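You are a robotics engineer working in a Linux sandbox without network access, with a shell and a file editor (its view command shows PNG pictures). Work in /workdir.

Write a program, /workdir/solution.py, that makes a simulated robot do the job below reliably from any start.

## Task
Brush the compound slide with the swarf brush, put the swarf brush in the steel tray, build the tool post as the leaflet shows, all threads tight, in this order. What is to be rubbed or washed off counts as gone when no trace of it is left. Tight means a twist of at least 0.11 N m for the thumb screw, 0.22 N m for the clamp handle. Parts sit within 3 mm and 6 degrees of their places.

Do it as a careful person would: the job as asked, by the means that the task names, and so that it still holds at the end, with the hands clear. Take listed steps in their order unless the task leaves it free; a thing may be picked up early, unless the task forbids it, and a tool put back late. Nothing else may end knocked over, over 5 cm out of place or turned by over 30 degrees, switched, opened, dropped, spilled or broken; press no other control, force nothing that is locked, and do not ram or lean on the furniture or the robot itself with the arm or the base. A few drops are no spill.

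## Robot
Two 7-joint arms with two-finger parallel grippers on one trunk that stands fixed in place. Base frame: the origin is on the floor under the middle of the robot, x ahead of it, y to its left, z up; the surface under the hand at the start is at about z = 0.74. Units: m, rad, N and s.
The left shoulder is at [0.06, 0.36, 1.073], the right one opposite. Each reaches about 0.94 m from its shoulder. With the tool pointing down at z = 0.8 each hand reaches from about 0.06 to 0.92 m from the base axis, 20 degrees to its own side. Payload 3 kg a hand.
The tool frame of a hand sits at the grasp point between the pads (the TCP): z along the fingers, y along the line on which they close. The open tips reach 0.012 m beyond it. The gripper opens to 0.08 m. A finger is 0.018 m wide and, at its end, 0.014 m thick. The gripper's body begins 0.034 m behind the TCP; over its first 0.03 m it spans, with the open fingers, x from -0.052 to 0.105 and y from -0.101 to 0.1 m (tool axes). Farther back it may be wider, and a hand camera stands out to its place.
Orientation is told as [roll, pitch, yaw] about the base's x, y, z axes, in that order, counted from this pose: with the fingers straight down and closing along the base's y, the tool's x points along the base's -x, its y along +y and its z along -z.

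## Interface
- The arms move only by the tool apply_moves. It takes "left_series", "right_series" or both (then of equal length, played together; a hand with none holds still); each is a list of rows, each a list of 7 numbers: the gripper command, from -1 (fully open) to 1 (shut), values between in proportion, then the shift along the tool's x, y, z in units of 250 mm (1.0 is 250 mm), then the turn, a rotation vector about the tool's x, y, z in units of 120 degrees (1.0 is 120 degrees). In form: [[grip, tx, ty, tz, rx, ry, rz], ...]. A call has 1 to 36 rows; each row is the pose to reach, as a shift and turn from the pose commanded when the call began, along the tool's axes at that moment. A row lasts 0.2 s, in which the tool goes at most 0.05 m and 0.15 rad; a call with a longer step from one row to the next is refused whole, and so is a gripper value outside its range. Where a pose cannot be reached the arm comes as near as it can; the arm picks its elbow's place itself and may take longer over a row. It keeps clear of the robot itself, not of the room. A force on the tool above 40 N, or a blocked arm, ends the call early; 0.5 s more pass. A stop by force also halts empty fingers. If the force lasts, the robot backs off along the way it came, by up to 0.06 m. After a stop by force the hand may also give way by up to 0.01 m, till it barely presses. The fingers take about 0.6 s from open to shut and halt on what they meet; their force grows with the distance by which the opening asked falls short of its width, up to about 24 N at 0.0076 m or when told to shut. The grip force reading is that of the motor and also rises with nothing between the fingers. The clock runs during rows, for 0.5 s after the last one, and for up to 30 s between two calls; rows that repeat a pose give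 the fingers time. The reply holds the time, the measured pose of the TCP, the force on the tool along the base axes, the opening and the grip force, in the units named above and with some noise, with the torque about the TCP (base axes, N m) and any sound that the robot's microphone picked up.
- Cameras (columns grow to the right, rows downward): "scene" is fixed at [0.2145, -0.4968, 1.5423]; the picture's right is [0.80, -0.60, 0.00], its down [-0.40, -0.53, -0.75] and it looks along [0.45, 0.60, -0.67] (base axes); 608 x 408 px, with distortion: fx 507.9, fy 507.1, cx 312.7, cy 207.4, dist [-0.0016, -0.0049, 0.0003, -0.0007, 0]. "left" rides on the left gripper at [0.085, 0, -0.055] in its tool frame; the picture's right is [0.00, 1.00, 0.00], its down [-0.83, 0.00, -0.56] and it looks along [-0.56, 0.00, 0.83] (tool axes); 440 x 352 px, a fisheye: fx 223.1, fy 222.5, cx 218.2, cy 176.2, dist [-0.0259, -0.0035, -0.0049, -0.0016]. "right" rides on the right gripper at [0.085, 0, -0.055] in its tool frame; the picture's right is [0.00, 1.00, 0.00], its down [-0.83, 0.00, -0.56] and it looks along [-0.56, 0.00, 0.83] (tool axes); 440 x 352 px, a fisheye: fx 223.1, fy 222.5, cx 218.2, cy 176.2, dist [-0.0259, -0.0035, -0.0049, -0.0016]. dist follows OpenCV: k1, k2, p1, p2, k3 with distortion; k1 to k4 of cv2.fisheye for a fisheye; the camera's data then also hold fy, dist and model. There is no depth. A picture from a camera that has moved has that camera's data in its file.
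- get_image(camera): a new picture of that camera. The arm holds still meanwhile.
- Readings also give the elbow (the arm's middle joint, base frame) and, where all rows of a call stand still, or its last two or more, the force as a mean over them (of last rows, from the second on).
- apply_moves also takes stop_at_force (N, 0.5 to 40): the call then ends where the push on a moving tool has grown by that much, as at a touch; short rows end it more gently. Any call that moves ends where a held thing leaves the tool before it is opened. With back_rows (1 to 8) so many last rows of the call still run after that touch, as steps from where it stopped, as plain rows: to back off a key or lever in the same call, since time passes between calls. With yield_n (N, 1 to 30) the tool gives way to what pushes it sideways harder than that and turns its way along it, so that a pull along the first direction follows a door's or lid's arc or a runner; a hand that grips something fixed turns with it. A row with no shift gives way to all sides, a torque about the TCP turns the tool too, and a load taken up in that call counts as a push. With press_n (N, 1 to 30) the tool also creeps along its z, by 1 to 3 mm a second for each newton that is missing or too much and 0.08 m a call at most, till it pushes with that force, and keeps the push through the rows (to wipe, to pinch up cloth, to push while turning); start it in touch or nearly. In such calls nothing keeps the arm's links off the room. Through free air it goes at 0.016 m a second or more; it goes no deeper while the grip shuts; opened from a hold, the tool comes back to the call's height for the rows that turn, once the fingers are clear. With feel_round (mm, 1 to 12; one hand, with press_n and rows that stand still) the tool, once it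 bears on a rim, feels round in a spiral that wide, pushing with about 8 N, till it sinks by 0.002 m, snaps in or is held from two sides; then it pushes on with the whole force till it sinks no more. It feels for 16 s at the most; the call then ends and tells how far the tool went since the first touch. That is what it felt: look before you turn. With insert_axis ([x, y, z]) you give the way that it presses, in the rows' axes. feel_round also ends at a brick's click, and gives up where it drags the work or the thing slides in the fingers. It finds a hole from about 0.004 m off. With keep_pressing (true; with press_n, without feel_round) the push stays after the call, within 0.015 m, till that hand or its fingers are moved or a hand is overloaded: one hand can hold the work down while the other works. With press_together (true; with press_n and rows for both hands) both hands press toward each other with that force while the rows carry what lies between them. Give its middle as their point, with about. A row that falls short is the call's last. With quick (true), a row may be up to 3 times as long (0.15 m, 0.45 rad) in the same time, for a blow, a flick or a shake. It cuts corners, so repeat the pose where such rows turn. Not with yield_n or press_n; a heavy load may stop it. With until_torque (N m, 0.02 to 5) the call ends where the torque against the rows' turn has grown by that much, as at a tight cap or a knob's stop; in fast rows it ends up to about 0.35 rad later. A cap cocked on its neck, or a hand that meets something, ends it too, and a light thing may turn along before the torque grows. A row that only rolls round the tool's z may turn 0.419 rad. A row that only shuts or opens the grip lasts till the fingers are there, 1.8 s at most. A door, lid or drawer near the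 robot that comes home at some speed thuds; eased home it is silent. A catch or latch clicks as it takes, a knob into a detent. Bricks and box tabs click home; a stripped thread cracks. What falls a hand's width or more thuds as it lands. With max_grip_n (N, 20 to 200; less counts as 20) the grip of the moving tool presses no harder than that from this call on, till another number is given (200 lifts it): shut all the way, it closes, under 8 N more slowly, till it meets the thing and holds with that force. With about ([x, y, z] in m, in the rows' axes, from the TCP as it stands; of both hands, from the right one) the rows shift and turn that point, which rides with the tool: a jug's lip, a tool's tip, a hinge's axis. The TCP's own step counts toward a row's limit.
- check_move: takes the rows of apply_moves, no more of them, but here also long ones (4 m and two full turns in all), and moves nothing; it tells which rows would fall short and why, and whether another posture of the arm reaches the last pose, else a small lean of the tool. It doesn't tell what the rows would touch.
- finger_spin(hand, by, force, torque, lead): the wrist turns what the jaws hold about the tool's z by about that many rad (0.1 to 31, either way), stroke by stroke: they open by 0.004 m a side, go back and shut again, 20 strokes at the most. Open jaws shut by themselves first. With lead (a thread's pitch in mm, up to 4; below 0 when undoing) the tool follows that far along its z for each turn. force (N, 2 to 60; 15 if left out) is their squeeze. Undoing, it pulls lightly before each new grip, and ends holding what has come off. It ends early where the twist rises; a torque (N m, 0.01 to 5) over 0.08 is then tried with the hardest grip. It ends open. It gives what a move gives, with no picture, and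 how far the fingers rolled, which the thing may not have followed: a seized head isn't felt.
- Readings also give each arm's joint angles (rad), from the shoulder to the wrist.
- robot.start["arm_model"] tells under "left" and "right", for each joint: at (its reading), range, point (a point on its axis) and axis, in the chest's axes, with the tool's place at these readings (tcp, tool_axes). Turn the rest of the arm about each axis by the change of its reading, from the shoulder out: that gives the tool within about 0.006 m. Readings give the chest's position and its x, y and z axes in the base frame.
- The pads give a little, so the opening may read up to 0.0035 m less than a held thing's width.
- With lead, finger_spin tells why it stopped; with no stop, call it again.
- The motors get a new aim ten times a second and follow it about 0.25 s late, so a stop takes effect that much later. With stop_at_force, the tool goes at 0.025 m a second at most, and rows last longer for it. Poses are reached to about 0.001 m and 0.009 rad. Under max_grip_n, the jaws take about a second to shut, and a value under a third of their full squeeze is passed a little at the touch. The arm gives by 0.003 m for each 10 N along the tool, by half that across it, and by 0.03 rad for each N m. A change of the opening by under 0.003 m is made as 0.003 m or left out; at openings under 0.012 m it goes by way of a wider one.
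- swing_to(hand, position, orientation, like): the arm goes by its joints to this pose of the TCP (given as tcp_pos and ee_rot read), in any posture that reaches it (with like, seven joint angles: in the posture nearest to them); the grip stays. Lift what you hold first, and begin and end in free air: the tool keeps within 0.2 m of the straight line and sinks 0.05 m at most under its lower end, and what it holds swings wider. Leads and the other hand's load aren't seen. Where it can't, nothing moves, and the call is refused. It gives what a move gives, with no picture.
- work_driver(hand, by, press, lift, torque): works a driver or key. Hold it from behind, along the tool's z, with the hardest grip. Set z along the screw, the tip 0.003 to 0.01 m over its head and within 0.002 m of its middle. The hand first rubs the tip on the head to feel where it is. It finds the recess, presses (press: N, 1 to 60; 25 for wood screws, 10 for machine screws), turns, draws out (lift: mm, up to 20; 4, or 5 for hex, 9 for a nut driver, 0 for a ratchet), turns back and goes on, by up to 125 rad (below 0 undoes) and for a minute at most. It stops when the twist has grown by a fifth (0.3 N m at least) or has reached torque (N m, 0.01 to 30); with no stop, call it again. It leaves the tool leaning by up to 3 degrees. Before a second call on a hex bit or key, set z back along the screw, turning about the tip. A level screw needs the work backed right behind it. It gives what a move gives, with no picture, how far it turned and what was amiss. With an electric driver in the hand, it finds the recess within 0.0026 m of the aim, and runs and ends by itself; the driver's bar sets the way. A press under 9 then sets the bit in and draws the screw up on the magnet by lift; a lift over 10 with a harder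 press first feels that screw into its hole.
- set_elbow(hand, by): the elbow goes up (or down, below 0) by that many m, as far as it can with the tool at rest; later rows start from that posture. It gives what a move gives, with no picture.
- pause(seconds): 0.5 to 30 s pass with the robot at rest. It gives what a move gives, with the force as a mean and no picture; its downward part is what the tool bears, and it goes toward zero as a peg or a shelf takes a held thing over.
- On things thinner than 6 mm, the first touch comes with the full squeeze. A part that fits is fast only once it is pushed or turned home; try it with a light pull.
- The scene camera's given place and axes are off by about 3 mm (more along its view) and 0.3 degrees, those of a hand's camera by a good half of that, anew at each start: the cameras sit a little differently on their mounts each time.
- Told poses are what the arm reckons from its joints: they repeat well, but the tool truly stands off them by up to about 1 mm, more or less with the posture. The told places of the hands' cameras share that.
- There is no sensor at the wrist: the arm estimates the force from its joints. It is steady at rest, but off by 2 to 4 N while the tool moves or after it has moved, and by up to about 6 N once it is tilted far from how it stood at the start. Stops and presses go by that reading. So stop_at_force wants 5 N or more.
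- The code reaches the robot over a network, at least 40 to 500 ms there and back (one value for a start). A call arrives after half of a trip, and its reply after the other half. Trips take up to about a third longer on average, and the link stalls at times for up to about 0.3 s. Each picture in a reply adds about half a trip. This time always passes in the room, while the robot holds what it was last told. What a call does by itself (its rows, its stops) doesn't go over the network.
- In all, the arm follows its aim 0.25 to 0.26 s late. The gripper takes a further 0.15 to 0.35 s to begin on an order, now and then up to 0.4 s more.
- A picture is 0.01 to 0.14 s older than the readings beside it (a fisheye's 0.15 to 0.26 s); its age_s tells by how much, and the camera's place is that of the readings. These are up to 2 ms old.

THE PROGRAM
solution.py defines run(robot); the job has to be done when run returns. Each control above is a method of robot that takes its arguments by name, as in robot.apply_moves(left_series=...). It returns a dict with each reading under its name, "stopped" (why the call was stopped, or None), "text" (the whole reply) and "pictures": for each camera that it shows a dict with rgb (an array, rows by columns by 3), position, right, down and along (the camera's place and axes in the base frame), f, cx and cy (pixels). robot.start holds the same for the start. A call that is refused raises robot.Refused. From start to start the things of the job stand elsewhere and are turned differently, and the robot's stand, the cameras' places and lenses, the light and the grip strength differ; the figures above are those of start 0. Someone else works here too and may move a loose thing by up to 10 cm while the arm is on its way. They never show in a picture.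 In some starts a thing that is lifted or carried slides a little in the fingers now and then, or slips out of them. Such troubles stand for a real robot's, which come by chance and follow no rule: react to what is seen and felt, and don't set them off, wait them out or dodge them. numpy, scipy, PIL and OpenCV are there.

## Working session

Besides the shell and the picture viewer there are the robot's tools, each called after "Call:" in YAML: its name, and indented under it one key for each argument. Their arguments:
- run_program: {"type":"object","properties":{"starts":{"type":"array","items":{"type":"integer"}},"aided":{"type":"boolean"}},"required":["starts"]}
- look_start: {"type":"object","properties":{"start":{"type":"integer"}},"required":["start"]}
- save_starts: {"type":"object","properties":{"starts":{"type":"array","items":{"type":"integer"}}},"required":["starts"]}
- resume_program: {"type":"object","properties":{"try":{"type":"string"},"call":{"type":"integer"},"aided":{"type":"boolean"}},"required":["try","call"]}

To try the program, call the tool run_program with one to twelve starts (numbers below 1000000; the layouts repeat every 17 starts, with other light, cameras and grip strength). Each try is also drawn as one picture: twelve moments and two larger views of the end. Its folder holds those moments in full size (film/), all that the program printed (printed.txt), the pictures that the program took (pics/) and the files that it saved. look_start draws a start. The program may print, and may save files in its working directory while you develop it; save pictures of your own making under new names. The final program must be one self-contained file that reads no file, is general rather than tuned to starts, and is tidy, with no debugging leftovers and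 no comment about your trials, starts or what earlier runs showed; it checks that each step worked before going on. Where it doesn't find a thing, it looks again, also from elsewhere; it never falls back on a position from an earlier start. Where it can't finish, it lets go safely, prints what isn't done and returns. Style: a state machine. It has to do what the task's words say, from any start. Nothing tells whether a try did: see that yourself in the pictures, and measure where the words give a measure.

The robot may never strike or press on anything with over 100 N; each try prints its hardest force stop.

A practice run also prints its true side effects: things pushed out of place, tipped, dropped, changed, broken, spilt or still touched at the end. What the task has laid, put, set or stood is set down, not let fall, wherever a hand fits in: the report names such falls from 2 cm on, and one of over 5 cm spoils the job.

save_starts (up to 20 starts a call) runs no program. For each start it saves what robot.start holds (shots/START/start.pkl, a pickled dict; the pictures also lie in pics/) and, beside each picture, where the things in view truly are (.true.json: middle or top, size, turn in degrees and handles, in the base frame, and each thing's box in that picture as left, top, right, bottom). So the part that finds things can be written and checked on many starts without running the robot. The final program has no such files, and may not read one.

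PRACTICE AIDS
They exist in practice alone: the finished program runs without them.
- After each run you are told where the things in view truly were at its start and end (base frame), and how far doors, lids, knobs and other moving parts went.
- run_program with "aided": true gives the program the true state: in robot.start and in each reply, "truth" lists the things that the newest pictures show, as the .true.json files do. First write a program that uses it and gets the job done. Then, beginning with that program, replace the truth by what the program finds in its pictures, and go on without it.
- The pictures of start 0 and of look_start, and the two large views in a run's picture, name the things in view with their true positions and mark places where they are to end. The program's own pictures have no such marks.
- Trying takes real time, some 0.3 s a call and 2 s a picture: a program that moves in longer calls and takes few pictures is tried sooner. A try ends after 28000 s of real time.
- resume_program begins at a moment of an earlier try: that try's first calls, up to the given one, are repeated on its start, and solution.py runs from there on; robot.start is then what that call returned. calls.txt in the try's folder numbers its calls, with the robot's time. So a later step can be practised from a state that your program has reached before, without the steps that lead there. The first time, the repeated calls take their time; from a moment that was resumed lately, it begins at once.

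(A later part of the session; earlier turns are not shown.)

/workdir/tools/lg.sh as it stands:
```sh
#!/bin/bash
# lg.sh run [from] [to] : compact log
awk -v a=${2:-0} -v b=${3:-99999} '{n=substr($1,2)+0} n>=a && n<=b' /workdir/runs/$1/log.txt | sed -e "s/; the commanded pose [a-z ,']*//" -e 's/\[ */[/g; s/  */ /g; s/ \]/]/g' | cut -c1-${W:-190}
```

```bash
cd /workdir; cat /tmp/plan.txt; for s in 0 5; do echo == $s; W=210 tools/lg.sh 028_start$s | grep -v confirm | awk '/SCREW_DOWN/{f=1} f' | grep -v '\] grip' | sed 's/stopped in row/ST/' | head -64; done
```

```text
{'swarf brush': 803, 'index pin': 576, 'centre sleeve': 1139, 'tool turret': 294, 'red tool': 672, 'blue tool': 672, 'thumb screw': 719, 'thrust washer': 126, 'spacing collar': 857, 'clamp handle': 3100} 4.774299621582031
L1 52s bru:l12/18 bru:l0/0 pin:r20/20>S>l0/0 sle:r30/30 tur:l0/0 red:r12/12 blu:l1/0 scr:r35/45[90@0,2] scr:r60/40w8>F>l28/52[90@0,2] scr:l13/37[90@0,2] scr:l60/40w8>F>r20/60[90@0,2] was:l3/0 col:l0/0 han:r27/30[180@0,1]
L0 53s bru:l12/18 bru:l1/0 pin:l0/0 sle:r30/30 tur:l5/5 red:r12/12 blu:l2/0 scr:l1/5w44>F>l28/52[90@0,2] scr:r36/30w44>F>l28/52[90@0,2] scr:l22/60(4,2)[90@0,2] scr:r14/37[90@0,2] was:l4/0 col:l20/20 han:r27/30[180@0,1]
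L2 95s bru:l12/18 bru:l1/0 pin:FAILno way i[-150, -59, -11] sle:l0/0 tur:l0/0 red:r5/5 blu:l12/12 scr:l21/60[90@0,2] scr:r20/60[90@5,2] scr:r11/37[90@0,2] scr:r8/37[90@0,2] was:l15/12 col:l5/5 han:r17/20[180@5,1]
L3 105s bru:l21/10 bru:l2/0 pin:r12/12 sle:r12/12 tur:l12/12 red:r5/5 blu:l12/12 scr:r26/25(4,0)>F>r20/60[90@0,2] scr:r21/60[75@20,2] scr:r29/52[90@20,2] scr:r50/30(4,0)[90@0,2] was:r3/5 col:r30/30 han:r4/0[180@0,1]
L4 47s bru:l6/25 bru:l1/0 pin:l0/0 sle:r30/30 tur:l0/0 red:r12/12 blu:l1/0 scr:l28/52[90@0,2] scr:l7/5w44>F>l28/52[90@0,2] scr:r28/45[90@0,2] scr:l17/37[90@0,2] was:l4/0 col:FAILno way i[131, -266, 7] han:r27/30[180@0,1]
L5 54s bru:l13/18 bru:l6/5 pin:l20/20(1,3) sle:l30/30 tur:l5/5 red:r12/12 blu:l0/0 scr:r20/60[90@0,2] scr:r8/5w44>F>l28/52[90@0,2] scr:r58/52(4,2)[90@0,2] scr:r21/60[90@0,2] was:l2/0 col:l0/0 han:r26/30[180@0,1]
L6 54s bru:l13/18 bru:l2/0 pin:r30/30>F>l12/12 sle:l30/30 tur:l12/12 red:l12/12 blu:l13/12 scr:r8/5>F>l20/60[90@0,4] scr:l20/60[30@20,4] scr:l28/52[90@30,2] scr:r49/60[90@0,2] was:l8/5 col:l53/37 han:l34/37[120@20,2]
L7 56s bru:l12/18 bru:l1/0 pin:l12/12 sle:r30/30 tur:l0/0 red:r12/12 blu:l1/0 scr:l28/52[90@0,2] scr:l28/52[90@0,2] scr:l21/12w44>F>l28/52[90@0,2] scr:l22/10w8>F>r20/60[90@0,2] was:l3/0 col:l12/12 han:FAILno way i[81, -393, -2][180@0,1]
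L8 43s bru:l12/18 bru:l2/0 pin:l20/20(0,3) sle:l31/60 tur:l0/0 red:r12/12 blu:l0/0 scr:r30/52[90@0,2] scr:r29/52[90@0,2] scr:l20/60[90@0,2] scr:l4/45[90@0,2] was:l4/0 col:l0/0 han:r26/30[180@0,1]
L9 44s bru:l20/10 bru:l1/0 pin:r20/20(0,3) sle:r12/12 tur:l0/0 red:r12/12 blu:l12/12 scr:l20/60[90@0,2] scr:r21/60(4,2)[75@20,2] scr:r29/52[90@0,2] scr:l18/10>F>l20/60[90@0,2] was:r9/12 col:r38/12 han:r17/20[180@0,1]
L10 42s bru:l13/18 bru:l1/0 pin:l0/0 sle:r30/30 tur:l5/5 red:r20/20 blu:l1/0 scr:r14/10>F>r20/60[90@0,2] scr:r20/60[90@0,2] scr:l20/60[90@0,2] scr:l20/60[90@0,2] was:l3/0 col:l0/0 han:r27/30[180@0,1]
L11 44s bru:l31/0 bru:l1/0 pin:r12/12 sle:r12/12 tur:l20/20 red:r12/12 blu:l13/12 scr:r20/60[90@0,2] scr:r25/25>F>r28/52[75@20,2] scr:r21/60[75@20,2] scr:r20/60[90@0,2] was:r3/0 col:r0/0 han:FAILno way i[81, -386, -1][180@0,1]
L12 33s bru:l21/10 bru:l1/0 pin:r20/20(0,3) sle:l0/0 tur:l12/12 red:r12/12 blu:l12/12 scr:r21/60[90@0,2] scr:r21/60[90@20,2] scr:r51/60[90@0,2] scr:r20/60[90@0,2] was:r10/12 col:l45/45(1,4) han:r17/20[180@0,1]
L13 46s bru:l13/18 bru:l1/0 pin:l0/0 sle:r30/30 tur:l6/12 red:r12/12 blu:l12/12 scr:l21/60[90@0,2] scr:r28/52[90@5,2] scr:l2/5w44>F>l28/52[90@0,2] scr:r25/25(3,0)>F>r28/52[90@0,2] was:l14/12 col:r20/20 han:r37/60[180@0,1]
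L14 44s bru:l13/18 bru:l1/0 pin:l0/0 sle:r30/30 tur:l0/0 red:r12/12 blu:l0/0 scr:r10/5w44>F>l28/52[90@0,2] scr:l11/10>F>l28/52[90@0,2] scr:l15/45[90@0,2] scr:l28/52[90@0,2] was:l3/0 col:r45/45(1,4) han:r26/30[180@0,1]
L15 47s bru:l12/18 bru:l1/0 pin:r0/0>S>l0/0 sle:r30/30 tur:l0/0 red:r5/5 blu:l12/12 scr:r10/10>F>r20/60[90@0,2] scr:r20/60[90@5,2] scr:l5/5>F>l20/60[90@0,2] scr:l11/37[90@0,2] was:l13/12 col:r20/20 han:r32/60[180@0,1]
L16 42s bru:l12/18 bru:l1/0 pin:l20/20(1,3) sle:l0/0 tur:l0/0 red:r12/12 blu:l0/0 scr:r11/10>F>r20/60[90@0,2] scr:r20/60[90@0,2] scr:l15/10>F>l28/52[90@0,2] scr:r20/60[90@0,2] was:l3/0 col:r30/30 han:r26/30[180@0,1]
== 0
[200 484s] ==== SCREW_DOWN thumb screw real 508s
[200 484s] plan stroke left 3.71 tilt 0.04 run 90 opening 31.1 [-0. 0. 3.] 180.0
[206 502s] reached [-0.03 0.1 -0.5]
[208 506s] stroke thumb screw 0.13 90 90.07 torque [-0.09 0.08 0.05] force [-0.1 0.7 -0.1] None
[208 506s] turned 0.25 
[210 511s] !! ST 3 (left hand): the torque grew by the amount asked3 (left hand): the torque grew by the amount asked; the commanded pose is now the measured one
[210 511s] stroke thumb screw 0.13 90 14.32 torque [-0.02 0.16 0.08] force [-1.5 0.5 -0.4] ST 3 (left hand): the torque grew by the amount asked
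[210 511s] turned 0.29 ST 3 (left hand): the torque grew by the amount asked
[212 515s] stroke thumb screw 0.13 90 90.53 torque [0.08 -0.09 0.1] force [-1.2 0.5 -0.4] None
[212 515s] turned 0.54 
[214 519s] !! ST 4 (left hand): the torque grew by the amount asked4 (left hand): the torque grew by the amount asked; the commanded pose is now the measured one
[214 519s] stroke thumb screw 0.13 90 61.13 torque [0.01 -0.17 0.15] force [-0.8 -0.2 0.2] ST 4 (left hand): the torque grew by the amount asked
[214 519s] turned 0.71 ST 4 (left hand): the torque grew by the amount asked
[216 524s] stroke thumb screw 0.13 90 90.18 torque [0.16 0.09 0.07] force [1.9 0.2 -0.1] None
[216 524s] turned 0.96 
[218 528s] !! ST 3 (left hand): the torque grew by the amount asked3 (left hand): the torque grew by the amount asked; the commanded pose is now the measured one
[218 528s] stroke thumb screw 0.13 90 16.67 torque [0.01 0.04 0.08] force [-0.7 0. -0.7] ST 3 (left hand): the torque grew by the amount asked
[218 528s] turned 1.01 ST 3 (left hand): the torque grew by the amount asked
[220 532s] stroke thumb screw 0.13 90 90.01 torque [-0.18 -0.01 0.07] force [-0.3 0.4 0.3] None
[220 532s] turned 1.26 
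[222 536s] !! ST 3 (left hand): the torque grew by the amount asked3 (left hand): the torque grew by the amount asked; the commanded pose is now the measured one
[222 536s] stroke thumb screw 0.13 90 14.61 torque [0.1 -0.14 0.18] force [-0.9 0.9 -0.9] ST 3 (left hand): the torque grew by the amount asked
[222 536s] turned 1.3 ST 3 (left hand): the torque grew by the amount asked
[224 540s] !! ST 2 (left hand): the torque grew by the amount asked2 (left hand): the torque grew by the amount asked; the commanded pose is now the measured one
[224 540s] stroke thumb screw 0.13 90 6.02 torque [0.07 0.14 0.18] force [-0.8 -1.7 -1.6] ST 2 (left hand): the torque grew by the amount asked
[224 540s] turned 1.32 ST 2 (left hand): the torque grew by the amount asked
[226 543s] !! ST 3 (left hand): the torque grew by the amount asked3 (left hand): the torque grew by the amount asked; the commanded pose is now the measured one
[226 543s] stroke thumb screw 0.13 90 15.7 torque [0.37 0.12 0.08] force [-0.2 0.3 -1.1] ST 3 (left hand): the torque grew by the amount asked
[226 543s] turned 1.36 ST 3 (left hand): the torque grew by the amount asked
[228 547s] stroke thumb screw 0.13 90 90.3 torque [0.29 0.17 0.07] force [0.5 -0.9 0.3] None
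[228 547s] turned 1.61 
[230 551s] !! ST 3 (left hand): the torque grew by the amount asked3 (left hand): the torque grew by the amount asked; the commanded pose is now the measured one
[230 551s] stroke thumb screw 0.13 90 16.5 torque [0.17 -0.06 0.1] force [-0.7 1.2 -0.6] ST 3 (left hand): the torque grew by the amount asked
[230 551s] turned 1.66 ST 3 (left hand): the torque grew by the amount asked
[232 555s] stroke thumb screw 0.13 90 90.41 torque [0.02 0.11 0.01] force [-1.4 -0.3 -0.8] None
[232 555s] turned 1.91 
[234 559s] !! ST 3 (left hand): the torque grew by the amount asked3 (left hand): the torque grew by the amount asked; the commanded pose is now the measured one
[234 559s] stroke thumb screw 0.13 90 34.21 torque [0.05 0.11 0.09] force [-1.2 0. -0.5] ST 3 (left hand): the torque grew by the amount asked
[234 559s] turned 2.0 ST 3 (left hand): the torque grew by the amount asked
[236 563s] stroke thumb screw 0.13 90 89.9 torque [0.04 0.03 0.02] force [0. 0.9 0.2] None
[236 563s] turned 2.25 
[238 568s] stroke thumb screw 0.13 90 89.9 torque [0.28 0. -0.11] force [0. -0.4 -0.7] None
[238 568s] turned 2.5 
[240 572s] !! ST 2 (left hand): the torque grew by the amount asked2 (left hand): the torque grew by the amount asked; the commanded pose is now the measured one
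[240 572s] stroke thumb screw 0.13 90 8.31 torque [0. 0.1 -0.02] force [-0.7 -1. -0.4] ST 2 (left hand): the torque grew by the amount asked
[240 572s] turned 2.52 ST 2 (left hand): the torque grew by the amount asked
[242 575s] !! ST 2 (left hand): the torque grew by the amount asked2 (left hand): the torque grew by the amount asked; the commanded pose is now the measured one
[242 575s] stroke thumb screw 0.13 90 11.12 torque [0.1 0.05 0.04] force [-1.2 -1.4 0.4] ST 2 (left hand): the torque grew by the amount asked
[242 575s] turned 2.56 ST 2 (left hand): the torque grew by the amount asked
[244 579s] !! ST 3 (left hand): the torque grew by the amount asked3 (left hand): the torque grew by the amount asked; the commanded pose is now the measured one
[244 579s] stroke thumb screw 0.13 90 37.01 torque [0.18 0.12 0.13] force [0.2 -0.4 0.6] ST 3 (left hand): the torque grew by the amount asked
[244 579s] turned 2.66 ST 3 (left hand): the torque grew by the amount asked
[246 582s] !! ST 2 (left hand): the torque grew by the amount asked2 (left hand): the torque grew by the amount asked; the commanded pose is now the measured one
[246 582s] stroke thumb screw 0.13 90 8.59 torque [-0.08 0.05 0.] force [-0.8 -0.2 -0.1] ST 2 (left hand): the torque grew by the amount asked
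[246 582s] turned 2.68 ST 2 (left hand): the torque grew by the amount asked
[248 586s] stroke thumb screw 0.13 90 90.3 torque [0.33 0.08 -0.01] force [0.2 -0.4 -0.2] None
[248 586s] turned 2.93 
[250 592s] stroke thumb screw 0.13 90 90.01 torque [-0.05 0.17 0.13] force [0.2 0.5 -0.7] None
[250 592s] turned 3.18 
[252 596s] !! ST 2 (left hand): the torque grew by the amount asked2 (left hand): the torque grew by the amount asked; the commanded pose is now the measured one
[252 596s] stroke thumb screw 0.13 90 5.9 torque [-0.06 0.16 0.01] force [-1.3 -0.8 0.4] ST 2 (left hand): the torque grew by the amount asked
[252 596s] turned 3.2 ST 2 (left hand): the torque grew by the amount asked
[254 600s] !! ST 5 (left hand): the torque grew by the amount asked5 (left hand): the torque grew by the amount asked; the commanded pose is now the measured one
[254 600s] stroke thumb screw 0.13 90 81.82 torque [0.01 0.03 0.14] force [0. 0.3 0.1] ST 5 (left hand): the torque grew by the amount asked
== 5
[226 512s] ==== SCREW_DOWN thumb screw real 543s
[226 512s] plan stroke left 2.0 tilt 0.03 run 75 opening 31.1 [-0. 0. 3.] 180.0
[230 525s] reached [-0.4 -0.49 0.35]
[232 527s] !! ST 2 (left hand): the torque grew by the amount asked2 (left hand): the torque grew by the amount asked; the commanded pose is now the measured one
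[232 527s] stroke thumb screw 0.13 75 8.42 torque [-0.01 -0.19 -0.03] force [-1. -2.3 -1.1] ST 2 (left hand): the torque grew by the amount asked
[232 527s] turned 0.02 ST 2 (left hand): the torque grew by the amount asked
[234 530s] !! ST 2 (left hand): the torque grew by the amount asked2 (left hand): the torque grew by the amount asked; the commanded pose is now the measured one
[234 530s] stroke thumb screw 0.13 75 9.91 torque [-0.29 -0.11 -0.07] force [-1.6 -0.6 -1.9] ST 2 (left hand): the torque grew by the amount asked
[234 530s] turned 0.05 ST 2 (left hand): the torque grew by the amount asked
[236 534s] stroke thumb screw 0.13 75 75.17 torque [-0.08 -0.03 -0.22] force [0.4 1.3 -1.7] None
[236 534s] turned 0.26 
[238 538s] !! ST 3 (left hand): the torque grew by the amount asked3 (left hand): the torque grew by the amount asked; the commanded pose is now the measured one
[238 538s] stroke thumb screw 0.13 75 47.61 torque [-0.19 0.1 -0.07] force [0.2 1.1 -1.8] ST 3 (left hand): the torque grew by the amount asked
[238 538s] turned 0.39 ST 3 (left hand): the torque grew by the amount asked
[240 542s] stroke thumb screw 0.13 75 74.94 torque [-0.32 -0.19 -0.1] force [0.1 1.9 0.1] None
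[240 542s] turned 0.6 
[242 547s] stroke thumb screw 0.13 75 75.17 torque [0.01 -0.4 -0.1] force [-1.1 -3.3 -2.9] None
[242 547s] turned 0.81 
[244 551s] stroke thumb screw 0.13 75 75.0 torque [-0.44 -0.27 -0.09] force [-1.3 2.1 -0.2] None
[244 551s] turned 1.02 
[246 555s] stroke thumb screw 0.13 75 75.34 torque [0.08 -0.16 -0.06] force [2.3 -3. -2.9] None
[246 555s] turned 1.23 
[248 559s] stroke thumb screw 0.13 75 75.29 torque [0.02 -0.11 -0.06] force [1.1 -3. -0.1] None
[248 559s] turned 1.44 
[250 564s] stroke thumb screw 0.13 75 75.23 torque [-0.21 -0.28 -0.15] force [0.2 -0.8 -0.3] None
[250 564s] turned 1.64 
[252 568s] stroke thumb screw 0.13 75 75.06 torque [0.12 -0.02 -0.07] force [0.6 0.1 -3.2] None
[252 568s] turned 1.85 
[254 573s] stroke thumb screw 0.13 75 75.17 torque [0.07 -0.27 -0.05] force [-1.8 -2.3 -1.7] None
[254 573s] turned 2.06 
[256 577s] stroke thumb screw 0.13 75 75.11 torque [0.01 -0.14 -0.1] force [-0.9 -2.9 -2.2] None
[256 577s] turned 2.27 
[258 581s] !! ST 3 (left hand): the torque grew by the amount asked3 (left hand): the torque grew by the amount asked; the commanded pose is now the measured one
[258 581s] stroke thumb screw 0.13 75 21.31 torque [0.01 -0.04 -0.22] force [-0.9 0.5 -2.8] ST 3 (left hand): the torque grew by the amount asked
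[258 581s] turned 2.33 ST 3 (left hand): the torque grew by the amount asked
[260 585s] stroke thumb screw 0.13 75 75.4 torque [-0.09 -0.02 -0.06] force [0.6 -2.8 -2.6] None
[260 585s] turned 2.54 
[262 589s] stroke thumb screw 0.13 75 75.17 torque [-0.02 -0.14 -0.12] force [-0.8 -0.5 -0.7] None
[262 589s] turned 2.75 
[264 594s] stroke thumb screw 0.13 75 75.17 torque [-0.14 -0.05 -0.09] force [0.9 -2.2 -2.1] None
[264 594s] turned 2.96 
[266 598s] !! ST 4 (left hand): the torque grew by the amount asked4 (left hand): the torque grew by the amount asked; the commanded pose is now the measured one
[266 598s] stroke thumb screw 0.13 75 71.79 torque [-0.09 -0.16 -0.15] force [-1.8 1.3 -2.9] ST 4 (left hand): the torque grew by the amount asked
[266 598s] turned 3.16 ST 4 (left hand): the torque grew by the amount asked
[268 602s] !! ST 3 (left hand): the torque grew by the amount asked3 (left hand): the torque grew by the amount asked; the commanded pose is now the measured one
[268 602s] stroke thumb screw 0.13 75 39.76 torque [-0.21 -0.08 -0.1] force [-1.3 1.3 -2.8] ST 3 (left hand): the torque grew by the amount asked
[268 602s] turned 3.27 ST 3 (left hand): the torque grew by the amount asked
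[270 606s] stroke thumb screw 0.13 75 75.0 torque [0.08 -0.15 0.] force [0.1 -1.1 -0.7] None
[270 606s] turned 3.48 
[272 611s] stroke thumb screw 0.13 75 74.89 torque [-0.22 -0.06 -0.1] force [1.8 0.7 -1.6] None
[272 611s] turned 3.68 
[274 616s] stroke thumb screw 0.13 75 75.0 torque [-0.25 -0.03 -0.17] force [-0.1 1.1 -0.7] None
[274 616s] turned 3.89 
[276 620s] stroke thumb screw 0.13 75 74.77 torque [-0.15 -0.25 -0.01] force [3.1 1.2 -2.2] None
[276 620s] turned 4.1 
[278 623s] !! ST 2 (left hand): the torque grew by the amount asked2 (left hand): the torque grew by the amount asked; the commanded pose is now the measured one
[278 623s] stroke thumb screw 0.13 75 14.73 torque [-0.13 -0.2 -0.13] force [-3.6 -0.1 -0.6] ST 2 (left hand): the torque grew by the amount asked
[278 623s] turned 4.14 ST 2 (left hand): the torque grew by the amount asked
[280 627s] !! ST 2 (left hand): the torque grew by the amount asked2 (left hand): the torque grew by the amount asked; the commanded pose is now the measured one
[280 627s] stroke thumb screw 0.13 75 8.48 torque [0.01 -0.25 -0.14] force [-0.5 -2.8 -0.8] ST 2 (left hand): the torque grew by the amount asked
[280 627s] turned 4.16 ST 2 (left hand): the torque grew by the amount asked
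[282 630s] !! ST 2 (left hand): the torque grew by the amount asked2 (left hand): the torque grew by the amount asked; the commanded pose is now the measured one
[282 630s] stroke thumb screw 0.17 75 4.76 torque [-0.12 -0.2 -0.11] force [-3. -0.3 -1.7] ST 2 (left hand): the torque grew by the amount asked
[282 630s] turned 4.18 ST 2 (left hand): the torque grew by the amount asked
```

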